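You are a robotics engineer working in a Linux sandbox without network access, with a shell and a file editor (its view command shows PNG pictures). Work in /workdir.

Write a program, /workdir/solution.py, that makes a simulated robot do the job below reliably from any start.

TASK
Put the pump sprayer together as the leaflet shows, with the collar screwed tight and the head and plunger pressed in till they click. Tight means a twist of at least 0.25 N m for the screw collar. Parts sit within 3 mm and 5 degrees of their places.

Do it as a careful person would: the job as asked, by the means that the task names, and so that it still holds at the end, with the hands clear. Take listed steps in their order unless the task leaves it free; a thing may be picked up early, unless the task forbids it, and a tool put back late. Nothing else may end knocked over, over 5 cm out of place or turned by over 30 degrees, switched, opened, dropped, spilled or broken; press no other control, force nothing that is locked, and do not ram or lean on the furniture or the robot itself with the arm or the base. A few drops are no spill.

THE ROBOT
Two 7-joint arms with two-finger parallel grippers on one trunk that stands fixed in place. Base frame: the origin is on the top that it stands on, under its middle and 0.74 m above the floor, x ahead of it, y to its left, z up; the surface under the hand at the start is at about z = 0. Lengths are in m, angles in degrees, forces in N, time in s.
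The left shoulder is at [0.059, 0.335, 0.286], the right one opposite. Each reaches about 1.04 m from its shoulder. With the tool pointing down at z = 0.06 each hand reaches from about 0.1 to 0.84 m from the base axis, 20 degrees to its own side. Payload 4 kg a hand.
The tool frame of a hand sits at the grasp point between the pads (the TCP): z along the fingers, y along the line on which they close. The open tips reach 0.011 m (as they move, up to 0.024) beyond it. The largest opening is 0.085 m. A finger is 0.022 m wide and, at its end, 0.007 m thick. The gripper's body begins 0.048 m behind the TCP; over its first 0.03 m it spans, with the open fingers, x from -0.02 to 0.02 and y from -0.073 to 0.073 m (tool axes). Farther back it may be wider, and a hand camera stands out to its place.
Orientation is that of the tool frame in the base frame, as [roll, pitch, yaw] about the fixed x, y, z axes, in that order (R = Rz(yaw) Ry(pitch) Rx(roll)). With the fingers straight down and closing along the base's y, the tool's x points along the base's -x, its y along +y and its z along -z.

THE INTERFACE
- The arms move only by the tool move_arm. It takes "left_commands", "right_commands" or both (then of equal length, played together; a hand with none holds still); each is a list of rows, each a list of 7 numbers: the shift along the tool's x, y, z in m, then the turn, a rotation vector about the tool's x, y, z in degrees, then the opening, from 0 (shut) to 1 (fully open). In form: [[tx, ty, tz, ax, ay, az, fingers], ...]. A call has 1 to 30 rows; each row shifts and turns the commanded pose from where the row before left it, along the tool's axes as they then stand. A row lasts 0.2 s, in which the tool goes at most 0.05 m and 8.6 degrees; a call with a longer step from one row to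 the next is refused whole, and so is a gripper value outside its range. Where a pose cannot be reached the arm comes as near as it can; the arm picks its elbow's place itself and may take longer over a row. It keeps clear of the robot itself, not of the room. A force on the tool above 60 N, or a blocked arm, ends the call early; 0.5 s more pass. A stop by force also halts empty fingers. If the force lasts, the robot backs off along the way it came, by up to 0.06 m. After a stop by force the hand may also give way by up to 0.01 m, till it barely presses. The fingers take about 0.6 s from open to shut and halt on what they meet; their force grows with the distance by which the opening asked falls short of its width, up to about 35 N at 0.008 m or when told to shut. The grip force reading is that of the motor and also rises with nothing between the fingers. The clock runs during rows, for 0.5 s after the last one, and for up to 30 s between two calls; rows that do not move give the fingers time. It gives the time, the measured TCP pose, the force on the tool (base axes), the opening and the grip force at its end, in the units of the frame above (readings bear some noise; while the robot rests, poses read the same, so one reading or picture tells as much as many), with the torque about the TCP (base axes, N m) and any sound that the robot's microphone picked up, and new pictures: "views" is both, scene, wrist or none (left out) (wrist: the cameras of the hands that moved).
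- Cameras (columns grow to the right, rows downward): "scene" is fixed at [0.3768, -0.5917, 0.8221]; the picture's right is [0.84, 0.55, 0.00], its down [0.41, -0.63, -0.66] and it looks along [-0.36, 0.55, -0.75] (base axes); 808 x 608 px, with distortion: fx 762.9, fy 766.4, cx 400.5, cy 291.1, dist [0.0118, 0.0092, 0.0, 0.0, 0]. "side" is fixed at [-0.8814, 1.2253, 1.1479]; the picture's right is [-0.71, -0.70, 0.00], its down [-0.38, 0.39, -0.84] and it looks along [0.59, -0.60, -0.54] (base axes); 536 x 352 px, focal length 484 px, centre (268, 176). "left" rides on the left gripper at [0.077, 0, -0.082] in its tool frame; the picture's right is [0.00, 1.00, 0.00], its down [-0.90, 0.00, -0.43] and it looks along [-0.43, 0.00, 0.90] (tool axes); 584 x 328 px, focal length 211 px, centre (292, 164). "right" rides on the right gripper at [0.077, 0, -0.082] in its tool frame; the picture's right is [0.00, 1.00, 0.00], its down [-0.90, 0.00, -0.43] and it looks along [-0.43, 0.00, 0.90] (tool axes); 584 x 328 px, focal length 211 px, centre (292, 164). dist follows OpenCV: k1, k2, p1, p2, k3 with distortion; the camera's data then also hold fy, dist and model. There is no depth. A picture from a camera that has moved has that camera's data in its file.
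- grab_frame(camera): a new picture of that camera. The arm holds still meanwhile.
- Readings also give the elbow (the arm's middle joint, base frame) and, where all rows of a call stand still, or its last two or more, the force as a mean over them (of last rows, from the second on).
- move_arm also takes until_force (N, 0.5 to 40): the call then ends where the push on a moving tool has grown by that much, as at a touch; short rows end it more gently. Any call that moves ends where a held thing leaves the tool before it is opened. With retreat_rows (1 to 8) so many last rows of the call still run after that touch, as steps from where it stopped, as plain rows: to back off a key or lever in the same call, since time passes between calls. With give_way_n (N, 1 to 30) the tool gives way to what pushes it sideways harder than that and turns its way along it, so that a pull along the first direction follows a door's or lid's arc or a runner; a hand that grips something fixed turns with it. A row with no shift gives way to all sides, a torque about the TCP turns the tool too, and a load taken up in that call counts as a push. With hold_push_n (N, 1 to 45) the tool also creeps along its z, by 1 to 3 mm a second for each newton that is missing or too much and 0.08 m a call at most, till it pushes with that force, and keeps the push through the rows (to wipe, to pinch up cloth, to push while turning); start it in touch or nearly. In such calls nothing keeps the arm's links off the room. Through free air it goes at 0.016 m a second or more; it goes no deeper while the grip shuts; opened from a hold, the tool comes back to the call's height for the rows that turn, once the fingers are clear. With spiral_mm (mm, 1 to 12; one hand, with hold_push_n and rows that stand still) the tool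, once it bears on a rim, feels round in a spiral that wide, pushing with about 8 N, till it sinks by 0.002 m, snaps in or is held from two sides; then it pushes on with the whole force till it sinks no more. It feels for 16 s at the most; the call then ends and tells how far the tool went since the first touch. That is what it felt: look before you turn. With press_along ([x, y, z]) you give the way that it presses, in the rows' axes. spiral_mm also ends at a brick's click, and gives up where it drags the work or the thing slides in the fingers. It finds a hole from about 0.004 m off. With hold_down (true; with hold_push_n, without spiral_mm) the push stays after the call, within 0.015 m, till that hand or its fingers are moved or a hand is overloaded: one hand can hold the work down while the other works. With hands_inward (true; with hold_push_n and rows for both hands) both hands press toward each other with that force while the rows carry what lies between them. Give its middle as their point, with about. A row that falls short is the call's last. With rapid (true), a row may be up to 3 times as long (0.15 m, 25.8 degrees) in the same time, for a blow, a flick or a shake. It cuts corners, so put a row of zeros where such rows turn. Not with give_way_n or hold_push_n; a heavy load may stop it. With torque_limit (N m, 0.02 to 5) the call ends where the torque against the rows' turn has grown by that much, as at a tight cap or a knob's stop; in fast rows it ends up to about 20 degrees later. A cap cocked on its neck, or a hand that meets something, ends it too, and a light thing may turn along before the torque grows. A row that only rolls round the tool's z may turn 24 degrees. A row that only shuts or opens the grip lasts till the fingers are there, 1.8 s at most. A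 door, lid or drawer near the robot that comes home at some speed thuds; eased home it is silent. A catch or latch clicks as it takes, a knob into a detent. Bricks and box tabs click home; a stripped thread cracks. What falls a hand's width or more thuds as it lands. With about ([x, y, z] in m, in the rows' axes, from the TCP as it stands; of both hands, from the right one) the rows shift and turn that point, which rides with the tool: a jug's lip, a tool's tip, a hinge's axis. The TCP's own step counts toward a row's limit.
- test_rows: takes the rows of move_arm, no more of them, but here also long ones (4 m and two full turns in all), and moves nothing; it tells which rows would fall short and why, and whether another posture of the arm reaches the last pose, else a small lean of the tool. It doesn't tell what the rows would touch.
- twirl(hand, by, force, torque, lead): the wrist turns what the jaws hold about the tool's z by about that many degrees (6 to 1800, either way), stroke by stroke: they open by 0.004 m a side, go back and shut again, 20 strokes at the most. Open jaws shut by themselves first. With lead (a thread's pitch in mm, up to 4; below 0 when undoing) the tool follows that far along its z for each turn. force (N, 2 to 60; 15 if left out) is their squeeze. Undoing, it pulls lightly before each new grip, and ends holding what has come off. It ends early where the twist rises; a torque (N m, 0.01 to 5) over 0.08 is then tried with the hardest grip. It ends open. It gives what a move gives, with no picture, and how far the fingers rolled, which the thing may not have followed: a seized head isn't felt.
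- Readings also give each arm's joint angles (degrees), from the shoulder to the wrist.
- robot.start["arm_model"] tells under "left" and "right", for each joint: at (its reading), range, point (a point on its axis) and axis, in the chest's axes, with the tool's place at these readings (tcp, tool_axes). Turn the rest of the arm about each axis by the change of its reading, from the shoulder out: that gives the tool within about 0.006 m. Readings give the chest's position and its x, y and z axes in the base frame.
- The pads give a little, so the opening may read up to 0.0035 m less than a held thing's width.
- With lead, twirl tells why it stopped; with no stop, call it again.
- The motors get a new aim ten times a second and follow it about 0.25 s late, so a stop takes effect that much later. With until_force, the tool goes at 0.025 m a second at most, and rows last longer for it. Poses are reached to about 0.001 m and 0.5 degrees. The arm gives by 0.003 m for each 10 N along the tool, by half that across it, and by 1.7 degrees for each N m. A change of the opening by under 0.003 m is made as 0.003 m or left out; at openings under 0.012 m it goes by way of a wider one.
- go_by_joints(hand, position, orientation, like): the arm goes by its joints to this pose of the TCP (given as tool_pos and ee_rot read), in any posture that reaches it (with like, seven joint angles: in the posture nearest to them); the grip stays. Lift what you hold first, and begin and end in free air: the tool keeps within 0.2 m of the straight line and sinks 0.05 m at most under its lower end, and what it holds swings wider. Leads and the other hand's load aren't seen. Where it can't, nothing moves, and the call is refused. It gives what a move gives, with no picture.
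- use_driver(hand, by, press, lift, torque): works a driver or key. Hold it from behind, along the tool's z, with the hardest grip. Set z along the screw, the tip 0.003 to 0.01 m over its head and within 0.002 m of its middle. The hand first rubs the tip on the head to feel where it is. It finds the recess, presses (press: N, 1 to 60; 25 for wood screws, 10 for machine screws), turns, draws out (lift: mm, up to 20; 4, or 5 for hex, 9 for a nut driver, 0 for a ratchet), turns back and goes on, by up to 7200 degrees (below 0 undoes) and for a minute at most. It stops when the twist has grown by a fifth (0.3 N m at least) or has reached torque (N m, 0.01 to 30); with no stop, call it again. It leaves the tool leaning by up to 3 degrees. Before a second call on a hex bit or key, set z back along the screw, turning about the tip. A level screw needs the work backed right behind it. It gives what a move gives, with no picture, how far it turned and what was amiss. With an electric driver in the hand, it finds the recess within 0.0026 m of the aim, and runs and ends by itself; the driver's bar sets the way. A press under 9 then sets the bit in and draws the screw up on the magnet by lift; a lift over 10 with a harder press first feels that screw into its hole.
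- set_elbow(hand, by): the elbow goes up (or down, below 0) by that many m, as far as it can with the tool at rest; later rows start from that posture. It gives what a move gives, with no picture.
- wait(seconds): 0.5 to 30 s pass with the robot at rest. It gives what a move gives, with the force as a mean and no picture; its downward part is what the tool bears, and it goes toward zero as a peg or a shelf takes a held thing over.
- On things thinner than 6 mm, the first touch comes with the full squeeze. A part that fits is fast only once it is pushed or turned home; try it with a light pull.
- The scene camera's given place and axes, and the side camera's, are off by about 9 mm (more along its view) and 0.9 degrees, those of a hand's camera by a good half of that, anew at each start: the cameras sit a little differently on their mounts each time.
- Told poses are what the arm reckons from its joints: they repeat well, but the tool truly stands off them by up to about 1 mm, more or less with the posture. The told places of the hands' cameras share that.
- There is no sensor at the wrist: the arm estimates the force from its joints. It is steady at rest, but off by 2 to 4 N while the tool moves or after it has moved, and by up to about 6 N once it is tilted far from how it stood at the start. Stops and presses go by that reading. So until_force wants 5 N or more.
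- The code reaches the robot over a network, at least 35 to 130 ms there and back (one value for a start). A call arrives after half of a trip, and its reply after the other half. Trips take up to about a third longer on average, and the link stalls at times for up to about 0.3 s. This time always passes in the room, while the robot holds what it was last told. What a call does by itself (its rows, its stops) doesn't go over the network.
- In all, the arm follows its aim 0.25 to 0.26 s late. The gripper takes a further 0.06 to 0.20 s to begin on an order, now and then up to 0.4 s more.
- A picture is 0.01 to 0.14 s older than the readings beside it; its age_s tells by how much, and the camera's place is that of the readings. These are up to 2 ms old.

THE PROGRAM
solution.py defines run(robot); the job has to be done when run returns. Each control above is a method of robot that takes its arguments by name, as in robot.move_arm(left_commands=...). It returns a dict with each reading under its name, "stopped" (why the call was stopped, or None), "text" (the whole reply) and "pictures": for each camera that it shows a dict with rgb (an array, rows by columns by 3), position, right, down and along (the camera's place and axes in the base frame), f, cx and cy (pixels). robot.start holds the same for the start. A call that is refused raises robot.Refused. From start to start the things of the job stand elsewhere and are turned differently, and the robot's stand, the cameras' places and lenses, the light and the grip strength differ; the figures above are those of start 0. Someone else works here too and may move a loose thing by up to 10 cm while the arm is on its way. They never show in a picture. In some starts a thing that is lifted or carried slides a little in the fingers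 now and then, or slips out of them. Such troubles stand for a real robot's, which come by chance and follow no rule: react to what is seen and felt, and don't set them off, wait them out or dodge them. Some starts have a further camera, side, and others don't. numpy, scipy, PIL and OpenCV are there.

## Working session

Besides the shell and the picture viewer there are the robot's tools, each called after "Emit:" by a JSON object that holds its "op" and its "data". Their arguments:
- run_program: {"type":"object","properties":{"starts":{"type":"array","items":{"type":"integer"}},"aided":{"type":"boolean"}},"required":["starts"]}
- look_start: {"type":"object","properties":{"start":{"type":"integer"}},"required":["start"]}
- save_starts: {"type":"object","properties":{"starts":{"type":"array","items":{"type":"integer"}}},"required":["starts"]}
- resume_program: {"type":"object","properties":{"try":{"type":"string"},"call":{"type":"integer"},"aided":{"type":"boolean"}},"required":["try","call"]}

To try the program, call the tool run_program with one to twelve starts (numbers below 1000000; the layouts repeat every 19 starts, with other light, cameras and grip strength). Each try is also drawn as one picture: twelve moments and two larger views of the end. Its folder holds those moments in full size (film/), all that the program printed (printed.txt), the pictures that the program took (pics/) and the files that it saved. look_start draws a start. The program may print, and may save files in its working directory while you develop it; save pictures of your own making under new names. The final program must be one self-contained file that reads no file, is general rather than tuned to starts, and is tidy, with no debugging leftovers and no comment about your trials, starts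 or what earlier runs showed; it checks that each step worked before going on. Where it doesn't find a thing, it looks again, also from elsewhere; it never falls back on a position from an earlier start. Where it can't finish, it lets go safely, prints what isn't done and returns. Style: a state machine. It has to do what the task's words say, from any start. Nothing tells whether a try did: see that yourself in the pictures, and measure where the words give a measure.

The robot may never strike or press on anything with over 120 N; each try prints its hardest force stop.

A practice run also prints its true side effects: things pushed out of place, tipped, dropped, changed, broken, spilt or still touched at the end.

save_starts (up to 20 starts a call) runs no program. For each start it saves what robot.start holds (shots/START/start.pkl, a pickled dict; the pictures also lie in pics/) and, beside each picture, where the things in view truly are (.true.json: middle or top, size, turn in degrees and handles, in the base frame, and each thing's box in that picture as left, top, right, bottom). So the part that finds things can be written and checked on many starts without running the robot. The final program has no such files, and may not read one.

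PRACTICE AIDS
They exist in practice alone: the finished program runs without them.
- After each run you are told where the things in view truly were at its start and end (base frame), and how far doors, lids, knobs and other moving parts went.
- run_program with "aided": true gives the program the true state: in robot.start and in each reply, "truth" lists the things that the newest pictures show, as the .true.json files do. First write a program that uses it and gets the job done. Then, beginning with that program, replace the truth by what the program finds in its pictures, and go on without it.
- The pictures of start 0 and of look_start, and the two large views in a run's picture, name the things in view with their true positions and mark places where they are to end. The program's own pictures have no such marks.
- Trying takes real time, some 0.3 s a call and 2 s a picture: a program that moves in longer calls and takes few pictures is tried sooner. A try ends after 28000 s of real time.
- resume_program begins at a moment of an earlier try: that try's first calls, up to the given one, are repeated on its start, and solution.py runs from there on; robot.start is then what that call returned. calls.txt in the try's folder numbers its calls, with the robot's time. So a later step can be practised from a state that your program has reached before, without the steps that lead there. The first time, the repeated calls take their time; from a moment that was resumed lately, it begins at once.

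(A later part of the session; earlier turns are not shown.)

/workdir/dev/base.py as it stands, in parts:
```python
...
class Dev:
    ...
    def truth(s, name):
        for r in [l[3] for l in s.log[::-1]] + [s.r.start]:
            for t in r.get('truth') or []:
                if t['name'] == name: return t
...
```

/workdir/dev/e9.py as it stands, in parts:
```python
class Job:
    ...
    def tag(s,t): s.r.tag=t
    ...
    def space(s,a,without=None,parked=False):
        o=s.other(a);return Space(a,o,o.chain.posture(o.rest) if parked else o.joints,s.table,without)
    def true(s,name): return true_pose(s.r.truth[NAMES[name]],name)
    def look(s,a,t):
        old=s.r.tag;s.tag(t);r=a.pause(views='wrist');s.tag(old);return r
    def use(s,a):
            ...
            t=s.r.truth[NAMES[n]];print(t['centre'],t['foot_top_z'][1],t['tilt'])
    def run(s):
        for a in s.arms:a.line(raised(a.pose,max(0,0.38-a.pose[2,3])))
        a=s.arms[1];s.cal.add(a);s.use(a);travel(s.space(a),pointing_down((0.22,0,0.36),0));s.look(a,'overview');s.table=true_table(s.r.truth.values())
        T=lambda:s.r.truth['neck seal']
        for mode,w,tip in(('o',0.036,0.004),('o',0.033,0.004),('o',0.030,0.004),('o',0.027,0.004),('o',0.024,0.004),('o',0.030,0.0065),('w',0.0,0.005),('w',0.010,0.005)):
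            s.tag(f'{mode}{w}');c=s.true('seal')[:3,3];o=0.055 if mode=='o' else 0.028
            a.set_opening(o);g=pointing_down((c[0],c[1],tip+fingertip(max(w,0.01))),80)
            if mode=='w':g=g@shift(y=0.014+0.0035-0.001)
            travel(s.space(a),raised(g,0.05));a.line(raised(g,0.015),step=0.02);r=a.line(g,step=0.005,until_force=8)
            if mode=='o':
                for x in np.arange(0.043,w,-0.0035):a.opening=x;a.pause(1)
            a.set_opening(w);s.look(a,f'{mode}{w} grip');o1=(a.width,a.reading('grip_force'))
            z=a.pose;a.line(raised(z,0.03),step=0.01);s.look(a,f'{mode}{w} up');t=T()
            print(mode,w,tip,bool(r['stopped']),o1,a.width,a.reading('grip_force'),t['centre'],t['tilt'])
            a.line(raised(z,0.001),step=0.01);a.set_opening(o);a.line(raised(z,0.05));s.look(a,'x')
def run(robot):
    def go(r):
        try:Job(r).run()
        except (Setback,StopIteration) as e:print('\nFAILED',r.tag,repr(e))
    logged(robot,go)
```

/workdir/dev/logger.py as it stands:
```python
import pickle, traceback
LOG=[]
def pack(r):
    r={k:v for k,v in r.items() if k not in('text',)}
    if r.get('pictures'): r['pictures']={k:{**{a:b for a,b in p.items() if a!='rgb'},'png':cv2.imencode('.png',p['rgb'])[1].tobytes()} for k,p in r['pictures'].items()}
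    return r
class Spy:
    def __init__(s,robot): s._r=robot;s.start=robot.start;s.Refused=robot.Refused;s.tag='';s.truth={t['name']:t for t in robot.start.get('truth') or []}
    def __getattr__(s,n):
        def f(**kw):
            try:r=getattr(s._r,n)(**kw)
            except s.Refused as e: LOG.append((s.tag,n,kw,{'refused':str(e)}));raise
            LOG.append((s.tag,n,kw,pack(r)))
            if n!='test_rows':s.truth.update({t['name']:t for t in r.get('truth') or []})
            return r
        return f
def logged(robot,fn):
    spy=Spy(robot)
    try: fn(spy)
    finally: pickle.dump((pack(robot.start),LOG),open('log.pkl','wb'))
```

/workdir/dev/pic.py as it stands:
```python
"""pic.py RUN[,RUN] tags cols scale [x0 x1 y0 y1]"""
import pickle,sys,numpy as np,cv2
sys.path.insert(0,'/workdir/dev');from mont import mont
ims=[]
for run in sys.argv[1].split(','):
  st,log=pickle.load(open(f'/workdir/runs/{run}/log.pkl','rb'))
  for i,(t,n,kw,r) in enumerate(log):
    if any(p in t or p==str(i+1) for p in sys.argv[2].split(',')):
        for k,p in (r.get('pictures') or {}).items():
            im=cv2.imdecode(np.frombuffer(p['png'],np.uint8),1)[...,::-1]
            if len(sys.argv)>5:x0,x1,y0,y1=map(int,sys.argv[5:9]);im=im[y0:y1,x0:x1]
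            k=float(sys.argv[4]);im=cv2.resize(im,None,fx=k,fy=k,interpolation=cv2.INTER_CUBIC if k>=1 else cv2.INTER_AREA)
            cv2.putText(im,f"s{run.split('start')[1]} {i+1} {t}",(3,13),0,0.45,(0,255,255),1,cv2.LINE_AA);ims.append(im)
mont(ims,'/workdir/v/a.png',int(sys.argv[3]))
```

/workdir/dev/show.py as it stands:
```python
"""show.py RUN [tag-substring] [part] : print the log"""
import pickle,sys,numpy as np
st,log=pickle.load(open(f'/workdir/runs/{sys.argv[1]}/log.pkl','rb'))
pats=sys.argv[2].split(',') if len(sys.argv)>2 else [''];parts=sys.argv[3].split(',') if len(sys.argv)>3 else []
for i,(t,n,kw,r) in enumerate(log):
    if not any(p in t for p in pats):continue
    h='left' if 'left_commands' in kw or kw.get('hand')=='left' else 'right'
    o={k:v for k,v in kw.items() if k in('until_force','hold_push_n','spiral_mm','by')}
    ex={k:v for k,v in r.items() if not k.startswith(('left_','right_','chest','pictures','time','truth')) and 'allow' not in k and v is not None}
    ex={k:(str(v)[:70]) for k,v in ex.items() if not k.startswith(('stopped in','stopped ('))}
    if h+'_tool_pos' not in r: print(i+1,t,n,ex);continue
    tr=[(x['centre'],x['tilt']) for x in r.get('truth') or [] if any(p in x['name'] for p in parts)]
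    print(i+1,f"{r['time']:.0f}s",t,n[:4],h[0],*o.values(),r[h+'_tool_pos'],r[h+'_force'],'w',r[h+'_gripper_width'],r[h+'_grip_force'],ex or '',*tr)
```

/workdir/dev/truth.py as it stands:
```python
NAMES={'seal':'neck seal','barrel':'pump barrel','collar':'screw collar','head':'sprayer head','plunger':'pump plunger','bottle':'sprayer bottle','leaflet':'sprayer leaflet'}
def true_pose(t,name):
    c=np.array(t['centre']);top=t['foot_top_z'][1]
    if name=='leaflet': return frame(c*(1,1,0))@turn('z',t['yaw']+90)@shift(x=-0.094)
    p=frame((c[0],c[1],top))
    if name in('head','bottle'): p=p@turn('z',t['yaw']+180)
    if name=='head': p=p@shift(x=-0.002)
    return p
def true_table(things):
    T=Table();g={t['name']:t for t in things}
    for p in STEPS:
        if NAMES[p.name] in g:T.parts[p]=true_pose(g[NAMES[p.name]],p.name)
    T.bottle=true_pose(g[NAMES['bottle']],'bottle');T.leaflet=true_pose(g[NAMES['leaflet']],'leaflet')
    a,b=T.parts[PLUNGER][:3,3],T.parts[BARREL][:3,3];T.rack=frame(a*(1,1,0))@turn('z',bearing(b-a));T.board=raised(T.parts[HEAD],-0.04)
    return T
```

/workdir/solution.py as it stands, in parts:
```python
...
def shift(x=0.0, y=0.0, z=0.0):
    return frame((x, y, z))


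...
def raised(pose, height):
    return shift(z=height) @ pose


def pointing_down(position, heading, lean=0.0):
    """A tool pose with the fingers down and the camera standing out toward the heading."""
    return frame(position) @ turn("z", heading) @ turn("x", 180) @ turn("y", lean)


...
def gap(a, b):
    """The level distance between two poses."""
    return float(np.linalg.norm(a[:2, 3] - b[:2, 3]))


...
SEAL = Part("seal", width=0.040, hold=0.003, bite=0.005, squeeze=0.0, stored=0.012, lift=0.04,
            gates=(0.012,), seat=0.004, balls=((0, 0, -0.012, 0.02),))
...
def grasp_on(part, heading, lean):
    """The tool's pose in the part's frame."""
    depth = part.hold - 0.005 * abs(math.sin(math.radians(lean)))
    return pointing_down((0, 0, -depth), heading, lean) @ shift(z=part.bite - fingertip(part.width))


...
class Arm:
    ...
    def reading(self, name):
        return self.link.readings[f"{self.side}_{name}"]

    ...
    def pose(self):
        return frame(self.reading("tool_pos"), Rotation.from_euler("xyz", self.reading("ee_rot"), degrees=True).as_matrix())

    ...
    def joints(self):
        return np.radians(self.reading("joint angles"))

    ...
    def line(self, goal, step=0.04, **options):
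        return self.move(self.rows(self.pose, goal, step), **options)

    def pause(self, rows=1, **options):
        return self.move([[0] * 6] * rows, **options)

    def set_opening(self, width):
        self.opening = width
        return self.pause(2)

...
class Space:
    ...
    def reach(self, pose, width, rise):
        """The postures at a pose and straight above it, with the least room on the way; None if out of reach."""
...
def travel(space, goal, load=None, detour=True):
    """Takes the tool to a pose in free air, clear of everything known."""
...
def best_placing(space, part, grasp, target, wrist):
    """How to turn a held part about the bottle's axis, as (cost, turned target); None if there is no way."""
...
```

```bash
cd /workdir && python3 dev/show.py 013_start10 o0.03,o0.027 seal | cut -c1-150 | sed -n '1,62p' | grep -v go_b | awk '{$6="";$7="";$9="";$10="";$11="";print}' | tail -48; python3 dev/pic.py 013_start10 grip,up 4 1.8 182 402 80 260
```

```text
16 37s o0.036 move r   0.0301]    w 0.0363 0.0 ([0.132, 0.111, 0.015], 50)
17 38s o0.036 move r   0.0285]    w 0.0552 0.1 ([0.146, 0.109, 0.006], 0)
18 39s o0.036 move r   0.0776]    w 0.0555 0.0 ([0.146, 0.109, 0.006], 0)
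20 41s o0.033 move r   0.0771]    w 0.0555 0.1 ([0.146, 0.109, 0.006], 0)
22 43s o0.033 move r   0.0422]    w 0.0552 0.1 ([0.146, 0.109, 0.006], 0)
23 44s o0.033 move r   0.1092,    -0.2] w 0.0552 0.1 ([0.146, 0.109, 0.006], 0)
24 45s o0.033 move r   0.0273]    w 0.0437 0.0 ([0.146, 0.109, 0.006], 0)
25 46s o0.033 move r   0.0273]    w 0.0397 0.0 ([0.145, 0.109, 0.006], 0)
26 47s o0.033 move r   0.0273]    w 0.0369 0.9 ([0.146, 0.109, 0.006], 0)
27 48s o0.033 move r   0.0273]    w 0.0332 1.3 ([0.145, 0.109, 0.006], 0)
28 49s o0.033 grip move   0.1092,    -0.9] w 0.0335 1.1 ([0.145, 0.109, 0.006], 0)
29 50s o0.033 move r   0.0579]    w 0.0329 0.0 ([0.145, 0.11, 0.013], 3)
30 51s o0.033 up move   0.1092,    -0.9] w 0.0329 0.0 ([0.142, 0.11, 0.006], 0)
31 52s o0.033 move r   0.0344]    w 0.0335 2.6 ([0.141, 0.11, 0.008], 8)
32 54s o0.033 move r   0.0348]    w 0.0549 0.1 ([0.142, 0.11, 0.006], 0)
33 55s o0.033 move r   0.0712]    w 0.0549 0.0 ([0.142, 0.11, 0.006], 0)
35 57s o0.03 move r   0.0709]    w 0.0549 0.1 ([0.142, 0.11, 0.006], 0)
37 59s o0.03 move r   0.042]    w 0.0549 0.1 ([0.142, 0.11, 0.006], 0)
38 60s o0.03 move r   0.1091,    0.8] w 0.0549 0.1 ([0.142, 0.11, 0.006], 0)
39 61s o0.03 move r   0.0279]    w 0.0428 0.1 ([0.142, 0.11, 0.006], 0)
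40 62s o0.03 move r   0.028]    w 0.04 0.1 ([0.142, 0.11, 0.006], 0)
41 64s o0.03 move r   0.0282]    w 0.036 0.9 ([0.142, 0.11, 0.006], 0)
42 65s o0.03 move r   0.0281]    w 0.0329 1.4 ([0.142, 0.11, 0.006], 0)
43 66s o0.03 move r   0.0282]    w 0.0304 1.1 ([0.142, 0.11, 0.006], 0)
44 67s o0.03 grip move   0.1095,    -1.2] w 0.0301 1.3 ([0.142, 0.11, 0.006], 0)
45 68s o0.03 move r   0.0585]    w 0.0295 0.4 ([0.142, 0.111, 0.031], 0)
46 69s o0.03 up move   0.1098,    -1.0] w 0.0295 0.1 ([0.147, 0.11, 0.006], 0)
47 70s o0.03 move r   0.0353]    w 0.0301 1.5 ([0.147, 0.11, 0.006], 0)
48 72s o0.03 move r   0.0351]    w 0.0555 0.1 ([0.147, 0.11, 0.006], 0)
49 73s o0.03 move r   0.0728]    w 0.0555 0.1 ([0.147, 0.11, 0.006], 0)
51 74s o0.027 move r   0.0723]    w 0.0555 0.0 ([0.147, 0.11, 0.006], 0)
53 76s o0.027 move r   0.0434]    w 0.0555 0.1 ([0.147, 0.11, 0.006], 0)
54 78s o0.027 move r   0.1101,    0.6] w 0.0555 0.0 ([0.147, 0.11, 0.006], 0)
55 79s o0.027 move r   0.0273]    w 0.0437 0.0 ([0.147, 0.11, 0.006], 0)
56 80s o0.027 move r   0.0273]    w 0.0397 0.0 ([0.147, 0.11, 0.006], 0)
57 81s o0.027 move r   0.0276]    w 0.0344 1.1 ([0.147, 0.11, 0.006], 0)
58 82s o0.027 move r   0.0276]    w 0.0325 0.6 ([0.147, 0.11, 0.006], 0)
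59 83s o0.027 move r   0.0278]    w 0.0291 1.2 ([0.147, 0.11, 0.006], 0)
60 84s o0.027 move r   0.0278]    w 0.0257 1.5 ([0.147, 0.11, 0.006], 0)
61 85s o0.027 grip move   0.1097,    0.5] w 0.0267 1.8 ([0.147, 0.11, 0.006], 0)
62 87s o0.027 move r   0.058]    w 0.0257 0.0 ([0.169, 0.106, 0.017], 106)
63 87s o0.027 up move   0.1097,    -1.0] w 0.0257 0.0 ([0.188, 0.103, 0.006], 180)
64 88s o0.027 move r   0.0291]    w 0.0257 0.0 ([0.188, 0.103, 0.006], 180)
65 90s o0.027 move r   0.0293]    w 0.0555 0.1 ([0.197, 0.101, 0.006], 180)
66 91s o0.027 move r   0.0779]    w 0.0555 0.1 ([0.197, 0.101, 0.006], 180)
87 112s o0.03 move r   0.0945]    w 0.0555 0.1 ([0.197, 0.101, 0.006], 180)
89 114s o0.03 move r   0.0802]    w 0.0555 0.1 ([0.197, 0.101, 0.006], 180)
90 115s o0.03 move r   0.0464]    w 0.0555 0.1 ([0.197, 0.101, 0.006], 180)
```

View /workdir/v/a.png

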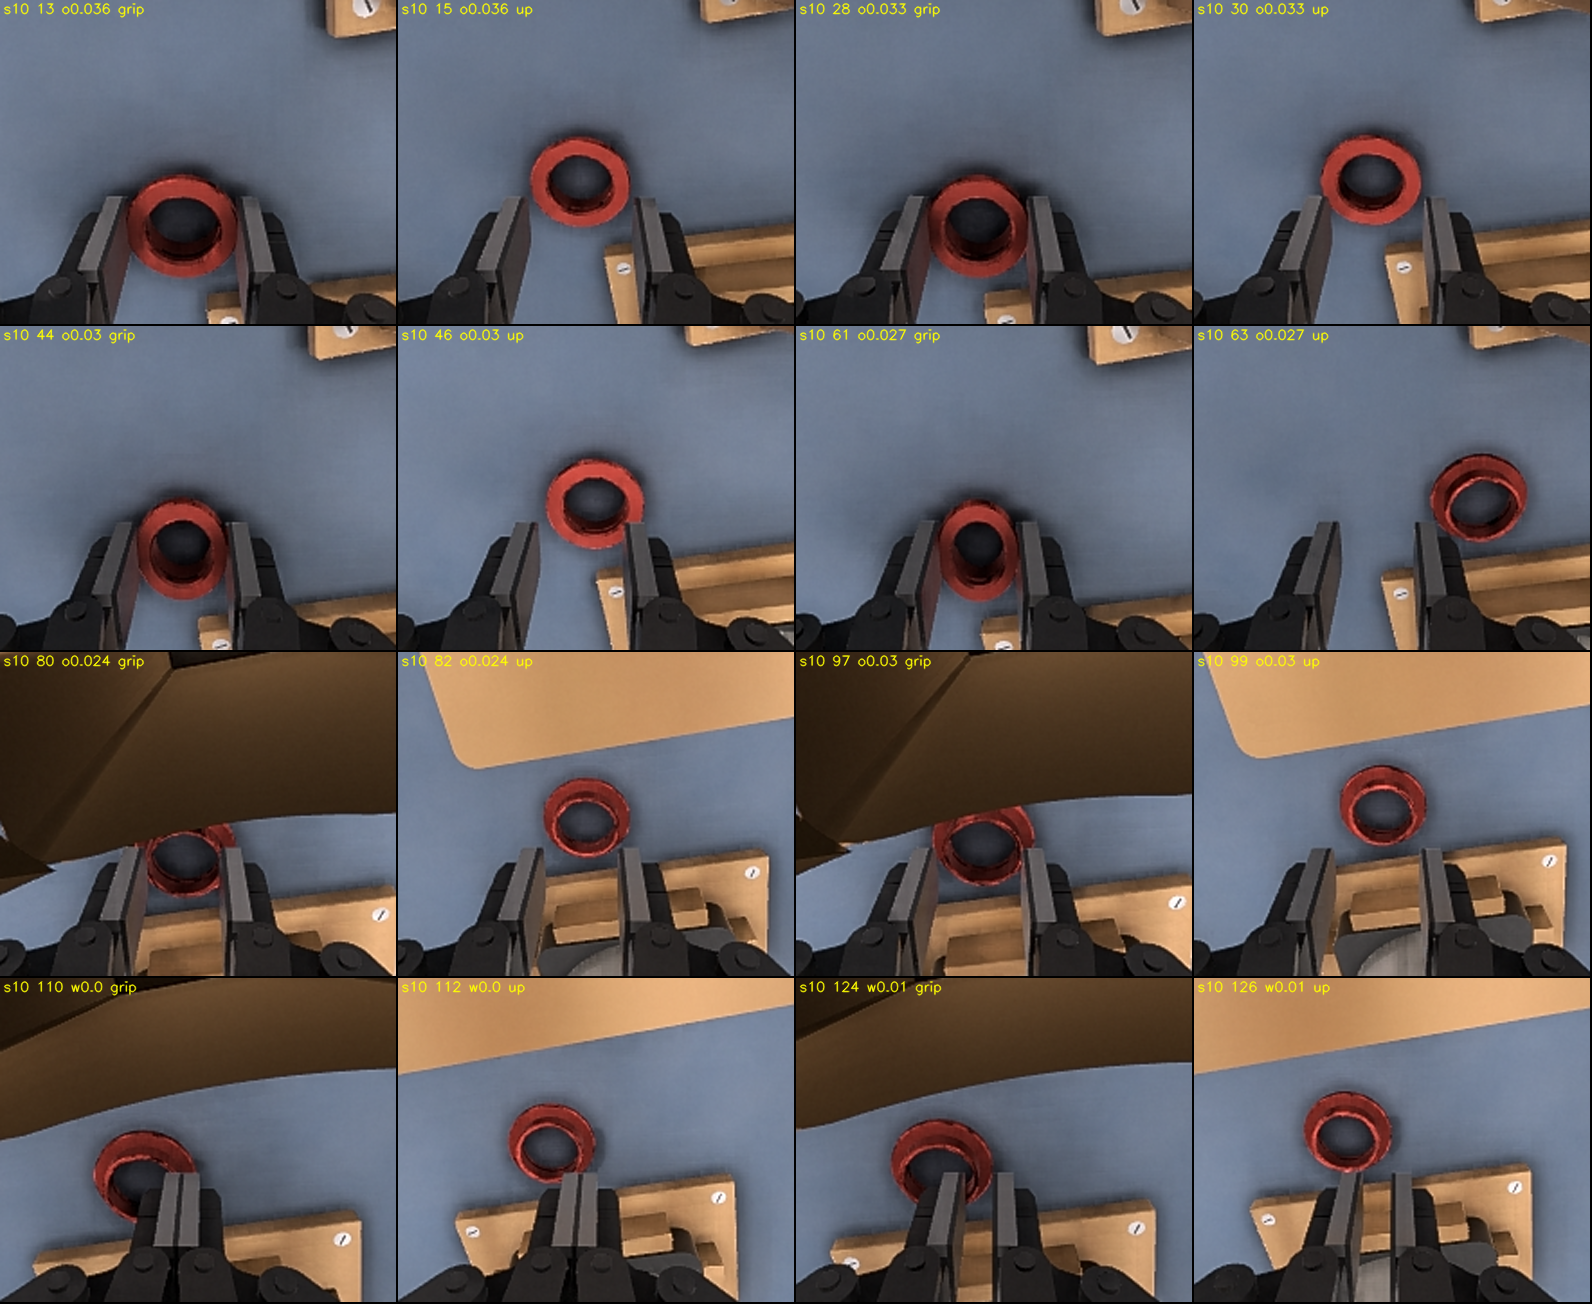

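```bash
cd /workdir && python3 - <<'E'
s=open('dev/e9.py').read()
s=s.replace("(('o',0.036,0.004),('o',0.033,0.004),('o',0.030,0.004),('o',0.027,0.004),('o',0.024,0.004),('o',0.030,0.0065),('w',0.0,0.005),('w',0.010,0.005))","(('w',0.0,0.004),('w',0.0,0.0065),('o',0.0,0.004))")
s=s.replace("g=g@shift(y=0.014+0.0035-0.001)","g=g@shift(y=0.014+0.002)").replace("o=0.055 if mode=='o' else 0.028","o=0.055 if mode=='o' else 0.026")
s=s.replace("            if mode=='o':\n                for x in np.arange(0.043,w,-0.0035):a.opening=x;a.pause(1)\n","            s.look(a,'w pre grip')\n")
s=s.replace("            a.line(raised(z,0.001),step=0.01);a.set_opening(o)","""            a.line(raised(z,0.001),step=0.01)
            if mode=='o':
                for x in(0.018,0.022,0.026,0.03,0.036):a.opening=x;s.look(a,'o rel grip');print(x,a.width,a.reading('grip_force'))
            a.set_opening(o)""")
open('dev/e9.py','w').write(s)
E
cat dev/p/[1-3]*.py dev/truth.py dev/logger.py dev/e9.py > solution.py
```

```text
(no output)
```

Emit:
{"op": "run_program", "data": {"starts": [10], "aided": true}}

```text
start 10: the program ran to its end; ended at 72 s after 49 calls; force stops 0; side effects: pump seal is still touched; picture: runs/014_start10/film.png
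truly, at the start (base frame, m): neck seal middle [0.139, 0.11, 0.006], turned -58.0 degrees; pump barrel middle [0.23, 0.27, 0.092], turned -90.0 degrees; screw collar middle [0.11, -0.227, 0.011], turned -52.0 degrees; sprayer head middle [0.25, -0.248, 0.025], turned -90.0 degrees; pump plunger middle [0.23, 0.21, 0.099], turned -90.0 degrees; sprayer leaflet middle [0.531, 0.068, 0.133], turned -90.0 degrees; sprayer bottle middle [0.21, 0.0, 0.069], turned -90.0 degrees; glass polish tub middle [0.58, 0.52, 0.045], turned -72.0 degrees
truly, at the end (base frame, m): neck seal middle [0.091, 0.12, 0.062], turned -58.0 degrees; pump barrel middle [0.23, 0.27, 0.092], turned -90.0 degrees; screw collar middle [0.11, -0.227, 0.011], turned -52.0 degrees; sprayer head middle [0.25, -0.248, 0.025], turned -90.0 degrees; pump plunger middle [0.23, 0.21, 0.099], turned -90.0 degrees; sprayer bottle middle [0.21, 0.0, 0.069], turned -90.0 degrees; sprayer leaflet middle [0.531, 0.068, 0.133], turned -90.0 degrees; glass polish tub middle [0.58, 0.52, 0.045], turned -72.0 degrees
w 0.0 0.004 False (0.0115, 31.2) 0.0115 30.6 [0.14, 0.111, 0.037] 3
w 0.0 0.0065 False (0.0115, 31.2) 0.0115 31.4 [0.134, 0.111, 0.039] 3
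o 0.0 0.004 False (0.0115, 31.4) 0.0115 30.7 [0.114, 0.116, 0.037] 3
0.018 0.0177 0.0
0.022 0.0217 0.0
0.026 0.0264 0.1
0.03 0.0304 0.0
0.036 0.0363 0.1
```

```bash
cd /workdir && python3 dev/pic.py 014_start10 grip,up 5 1.8 202 382 90 260
```

```text
(no output)
```

View /workdir/v/a.png

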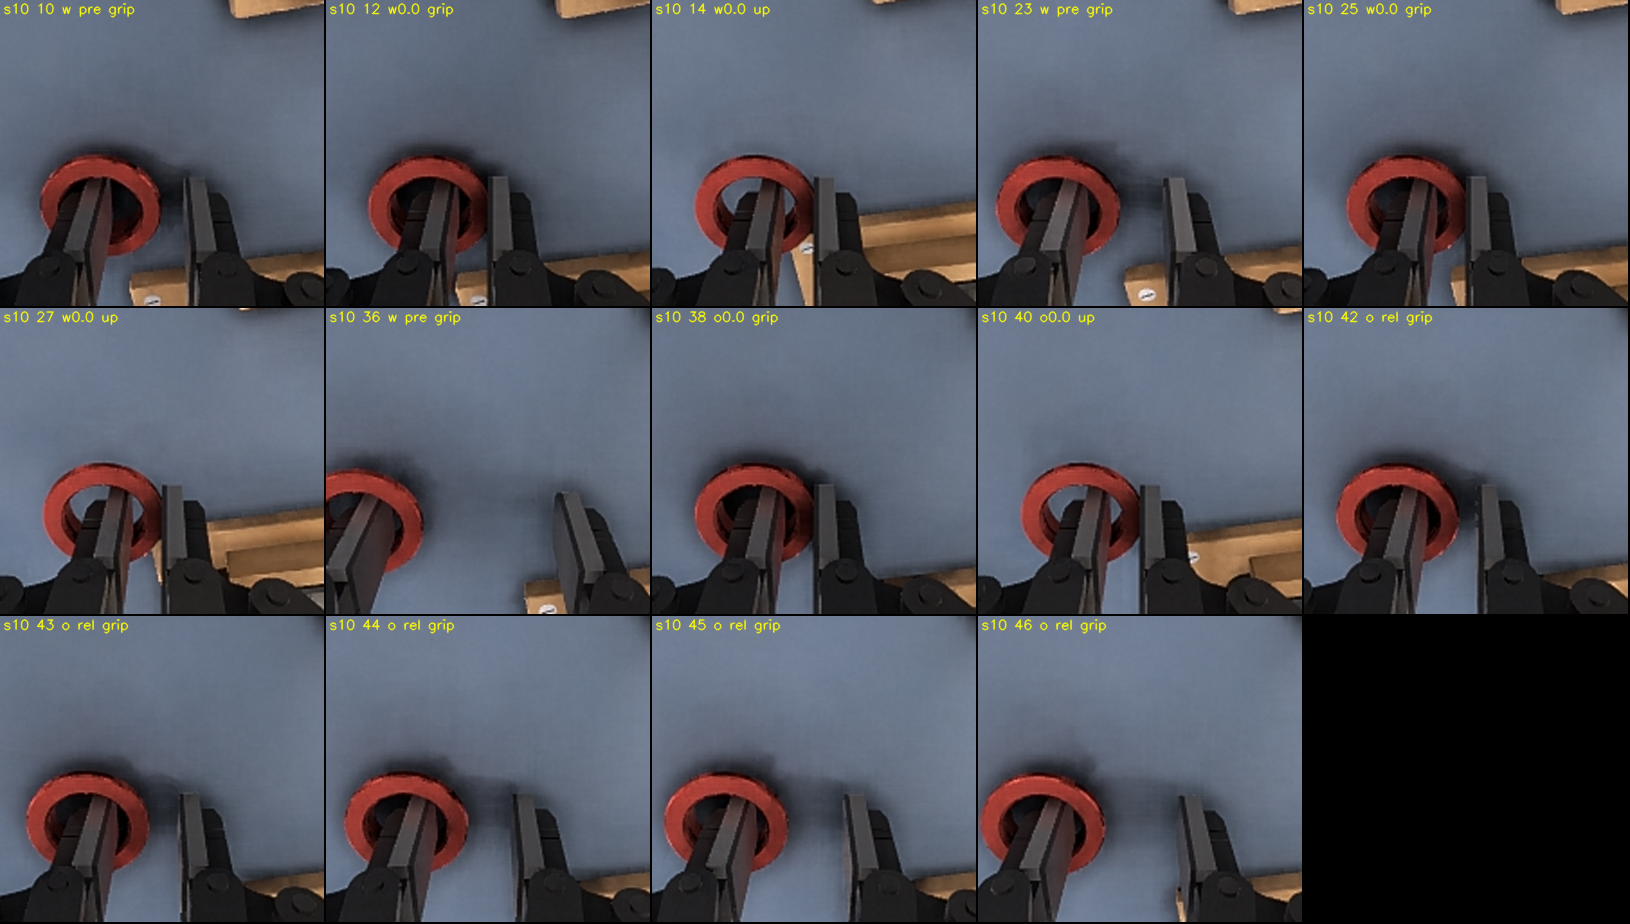

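```bash
cd /workdir && python3 - <<'E'
s=open('dev/e8.py').read()
s=s[:s.index('    def run(s):')]+'''    def run(s):
        for a in s.arms:a.line(raised(a.pose,max(0,0.38-a.pose[2,3])))
        a=s.arms[1];s.cal.add(a);s.use(a);travel(s.space(a),pointing_down((0.22,0,0.36),0));s.look(a,'overview');s.table=true_table(s.r.truth.values())
        T=lambda:s.r.truth['neck seal'];p=SEAL;rng=np.random.default_rng(int(s.r.start['left_tool_pos'][0]*1e4))
        def best(place,lean):
            sp=s.space(a,p);o=[]
            for h in range(-40,170,15):
                w=sp.reach(place@grasp_on(p,h,lean),0.062,0.06)
                if w:o.append((min(w[1],0.012)-abs(h-65)*1e-5,h))
            return grasp_on(p,max(o)[1],lean)
        for k in range(14):
            lean=rng.choice([0,0,0,15,-15,25,-25]) if k else 0;off=rng.uniform(-1.5,1.5,2)*1e-3;staged=rng.random()<0.5
            s.tag(f'{k}:take');a.set_opening(0.062)
            for i in range(3):
                c=s.table.parts[p]=s.true('seal');g=best(c,lean);travel(s.space(a),raised(c@g,0.04));a.line(raised(c@g,0.016),step=0.02);a.line(c@g,step=0.005,until_force=10);a.pause(views='wrist')
                if gap(c,s.true('seal'))<0.003:break
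                a.line(raised(a.pose,0.06));s.look(a,'x')
            a.set_opening(0);grip=np.linalg.inv(a.pose)@c;grip[1,3]=0;g=np.linalg.inv(grip)
            s.tag(f'{k}:carry');a.line(raised(a.pose,0.04),step=0.015)
            tg=best_placing(s.space(a,p),p,g,s.table.bottle,a.joints[6])[1];travel(s.space(a,p),raised(tg,0.037)@g);s.look(a,f'{k}:above')
            tg[:2,3]=s.true('bottle')[:2,3]+off;at=lambda h:raised(tg,h)@g
            s.tag(f'{k}:fit');a.line(at(0.02),step=0.007);r=a.line(at(0.0),step=0.003,until_force=6);t=T();e=a.pose[:3,:3].T@np.r_[np.array(t['centre'][:2])-s.true('bottle')[:2,3],0]
            if staged:a.opening=0.028;a.pause(1);a.opening=0.036;a.pause(1)
            a.set_opening(0.055);a.line(raised(a.pose,0.03),step=0.02);s.look(a,f'{k}:inspect');u=T()
            print(lean,'S' if staged else 'F',(e[:2]*1e3).round().astype(int),round(t['centre'][2]*1e3),t['tilt'],'>',round(u['centre'][2]*1e3),u['tilt'],end=' | ')
            if u['centre'][2]<0.12:break
            s.tag(f'{k}:back');c=s.true('seal');g=pointing_down((c[0,3],c[1,3],0.1305+0.0243),65)
            travel(s.space(a,p),raised(g,0.03));a.line(g,step=0.005,until_force=8);a.set_opening(0);a.line(raised(a.pose,0.04),step=0.015)
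            d=pointing_down((0.345,-0.03,0.0345),65);travel(s.space(a,p),raised(d,0.03));a.line(d,step=0.01);a.set_opening(0.062);a.line(raised(d,0.06));s.look(a,'x')
            if T()['tilt']>10:print('bad put');break
'''+s[s.index('def run(robot)'):]
open('dev/e9.py','w').write(s)
E
cat dev/p/[1-3]*.py dev/truth.py dev/logger.py dev/e9.py > solution.py
```

```text
(no output)
```

Emit:
{"op": "run_program", "data": {"starts": [10,29,48,67], "aided": true}}

```text
start 10: the program ran to its end; ended at 129 s after 78 calls; force stops 1, the hardest at 62 N; side effects: pump bottle is still touched; pump seal is still touched; picture: runs/015_start10/film.png
truly, at the start (base frame, m): neck seal middle [0.139, 0.11, 0.006], turned -58.0 degrees; pump barrel middle [0.23, 0.27, 0.092], turned -90.0 degrees; screw collar middle [0.11, -0.227, 0.011], turned -52.0 degrees; sprayer head middle [0.25, -0.248, 0.025], turned -90.0 degrees; pump plunger middle [0.23, 0.21, 0.099], turned -90.0 degrees; sprayer leaflet middle [0.531, 0.068, 0.133], turned -90.0 degrees; sprayer bottle middle [0.21, 0.0, 0.069], turned -90.0 degrees; glass polish tub middle [0.58, 0.52, 0.045], turned -72.0 degrees
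truly, at the end (base frame, m): neck seal middle [0.343, -0.023, 0.12], turned -71.0 degrees; pump barrel middle [0.23, 0.27, 0.092], turned -90.0 degrees; screw collar middle [0.11, -0.227, 0.011], turned -52.0 degrees; sprayer head middle [0.25, -0.248, 0.025], turned -90.0 degrees; pump plunger middle [0.23, 0.21, 0.099], turned -90.0 degrees; sprayer bottle middle [0.341, -0.023, 0.062], turned -99.0 degrees; sprayer leaflet middle [0.531, 0.068, 0.133], turned -90.0 degrees; glass polish tub middle [0.58, 0.52, 0.045], turned -72.0 degrees
0 F [ 0 -1] 132 0 > 127 0 | 0 S [-1  1] 127 0 > 127 0 | 0 S [-1  1] 144 0 > 144 0 | 
FAILED 2:back Setback('a move was cut short: stopped (right hand): the force on the tool passed its limit at 62 N (the readings are from after the stop); the commanded pose is now the measured one')

start 29: the program ran to its end; ended at 83 s after 51 calls; force stops 1, the hardest at 60 N; side effects: pump bottle is still touched; picture: runs/015_start29/film.png
truly, at the start (base frame, m): neck seal middle [0.139, 0.11, 0.006], turned -58.0 degrees; pump barrel middle [0.23, 0.27, 0.092], turned -90.0 degrees; screw collar middle [0.11, -0.227, 0.011], turned -52.0 degrees; sprayer head middle [0.25, -0.248, 0.025], turned -90.0 degrees; pump plunger middle [0.23, 0.21, 0.099], turned -90.0 degrees; sprayer leaflet middle [0.531, 0.068, 0.133], turned -90.0 degrees; sprayer bottle middle [0.21, 0.0, 0.069], turned -90.0 degrees; glass polish tub middle [0.58, 0.52, 0.045], turned -72.0 degrees
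truly, at the end (base frame, m): neck seal middle [0.347, -0.021, 0.128], turned -70.0 degrees; pump barrel middle [0.23, 0.27, 0.092], turned -90.0 degrees; screw collar middle [0.11, -0.227, 0.011], turned -52.0 degrees; sprayer head middle [0.25, -0.248, 0.025], turned -90.0 degrees; pump plunger middle [0.23, 0.21, 0.099], turned -90.0 degrees; sprayer bottle middle [0.343, -0.021, 0.07], turned -99.0 degrees; sprayer leaflet middle [0.531, 0.068, 0.133], turned -90.0 degrees; glass polish tub middle [0.58, 0.52, 0.045], turned -72.0 degrees
0 F [2 2] 132 0 > 127 0 | 0 S [0 0] 144 0 > 144 0 | 
FAILED 1:back Setback('a move was cut short: stopped (right hand): the force on the tool passed its limit at 60 N (the readings are from after the stop); the commanded pose is now the measured one')

start 48: the program ran to its end; ended at 86 s after 52 calls; force stops 1, the hardest at 74 N; side effects: pump bottle is still touched; pump seal is still touched; picture: runs/015_start48/film.png
truly, at the start (base frame, m): neck seal middle [0.139, 0.11, 0.006], turned -58.0 degrees; pump barrel middle [0.23, 0.27, 0.092], turned -90.0 degrees; screw collar middle [0.11, -0.227, 0.011], turned -52.0 degrees; sprayer head middle [0.25, -0.248, 0.025], turned -90.0 degrees; pump plunger middle [0.23, 0.21, 0.099], turned -90.0 degrees; sprayer leaflet middle [0.531, 0.068, 0.133], turned -90.0 degrees; sprayer bottle middle [0.21, 0.0, 0.069], turned -90.0 degrees
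truly, at the end (base frame, m): neck seal middle [0.349, -0.024, 0.118], turned -70.0 degrees; pump barrel middle [0.23, 0.27, 0.092], turned -90.0 degrees; screw collar middle [0.11, -0.227, 0.011], turned -52.0 degrees; sprayer head middle [0.25, -0.248, 0.025], turned -90.0 degrees; pump plunger middle [0.23, 0.21, 0.099], turned -90.0 degrees; sprayer bottle middle [0.349, -0.024, 0.06], turned -100.0 degrees; sprayer leaflet middle [0.531, 0.068, 0.133], turned -90.0 degrees; glass polish tub middle [0.58, 0.52, 0.045], turned -72.0 degrees
0 F [0 1] 133 0 > 127 0 | 0 S [0 0] 144 0 > 144 0 | 
FAILED 1:back Setback('a move was cut short: stopped in row 2 (right hand): the force on the tool passed its limit at 74 N (the readings are from after the stop); the commanded pose is now the measured one')

start 67: the program ran to its end; ended at 85 s after 51 calls; force stops 1, the hardest at 60 N; side effects: pump bottle is still touched; picture: runs/015_start67/film.png
truly, at the start (base frame, m): neck seal middle [0.139, 0.11, 0.006], turned -58.0 degrees; pump barrel middle [0.23, 0.27, 0.092], turned -90.0 degrees; screw collar middle [0.11, -0.227, 0.011], turned -52.0 degrees; sprayer head middle [0.25, -0.248, 0.025], turned -90.0 degrees; pump plunger middle [0.23, 0.21, 0.099], turned -90.0 degrees; sprayer leaflet middle [0.531, 0.068, 0.133], turned -90.0 degrees; sprayer bottle middle [0.21, 0.0, 0.069], turned -90.0 degrees
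truly, at the end (base frame, m): neck seal middle [0.335, -0.012, 0.13], turned -70.0 degrees; pump barrel middle [0.23, 0.27, 0.092], turned -90.0 degrees; screw collar middle [0.11, -0.227, 0.011], turned -52.0 degrees; sprayer head middle [0.25, -0.248, 0.025], turned -90.0 degrees; pump plunger middle [0.23, 0.21, 0.099], turned -90.0 degrees; sprayer bottle middle [0.321, -0.012, 0.074], turned -100.0 degrees; sprayer leaflet middle [0.531, 0.068, 0.133], turned -90.0 degrees; glass polish tub middle [0.58, 0.52, 0.045], turned -72.0 degrees
0 F [1 1] 135 0 > 127 0 | 15 S [0 0] 144 0 > 144 0 | 
FAILED 1:back Setback('a move was cut short: stopped (right hand): the force on the tool passed its limit at 60 N (the readings are from after the stop); the commanded pose is now the measured one')
```

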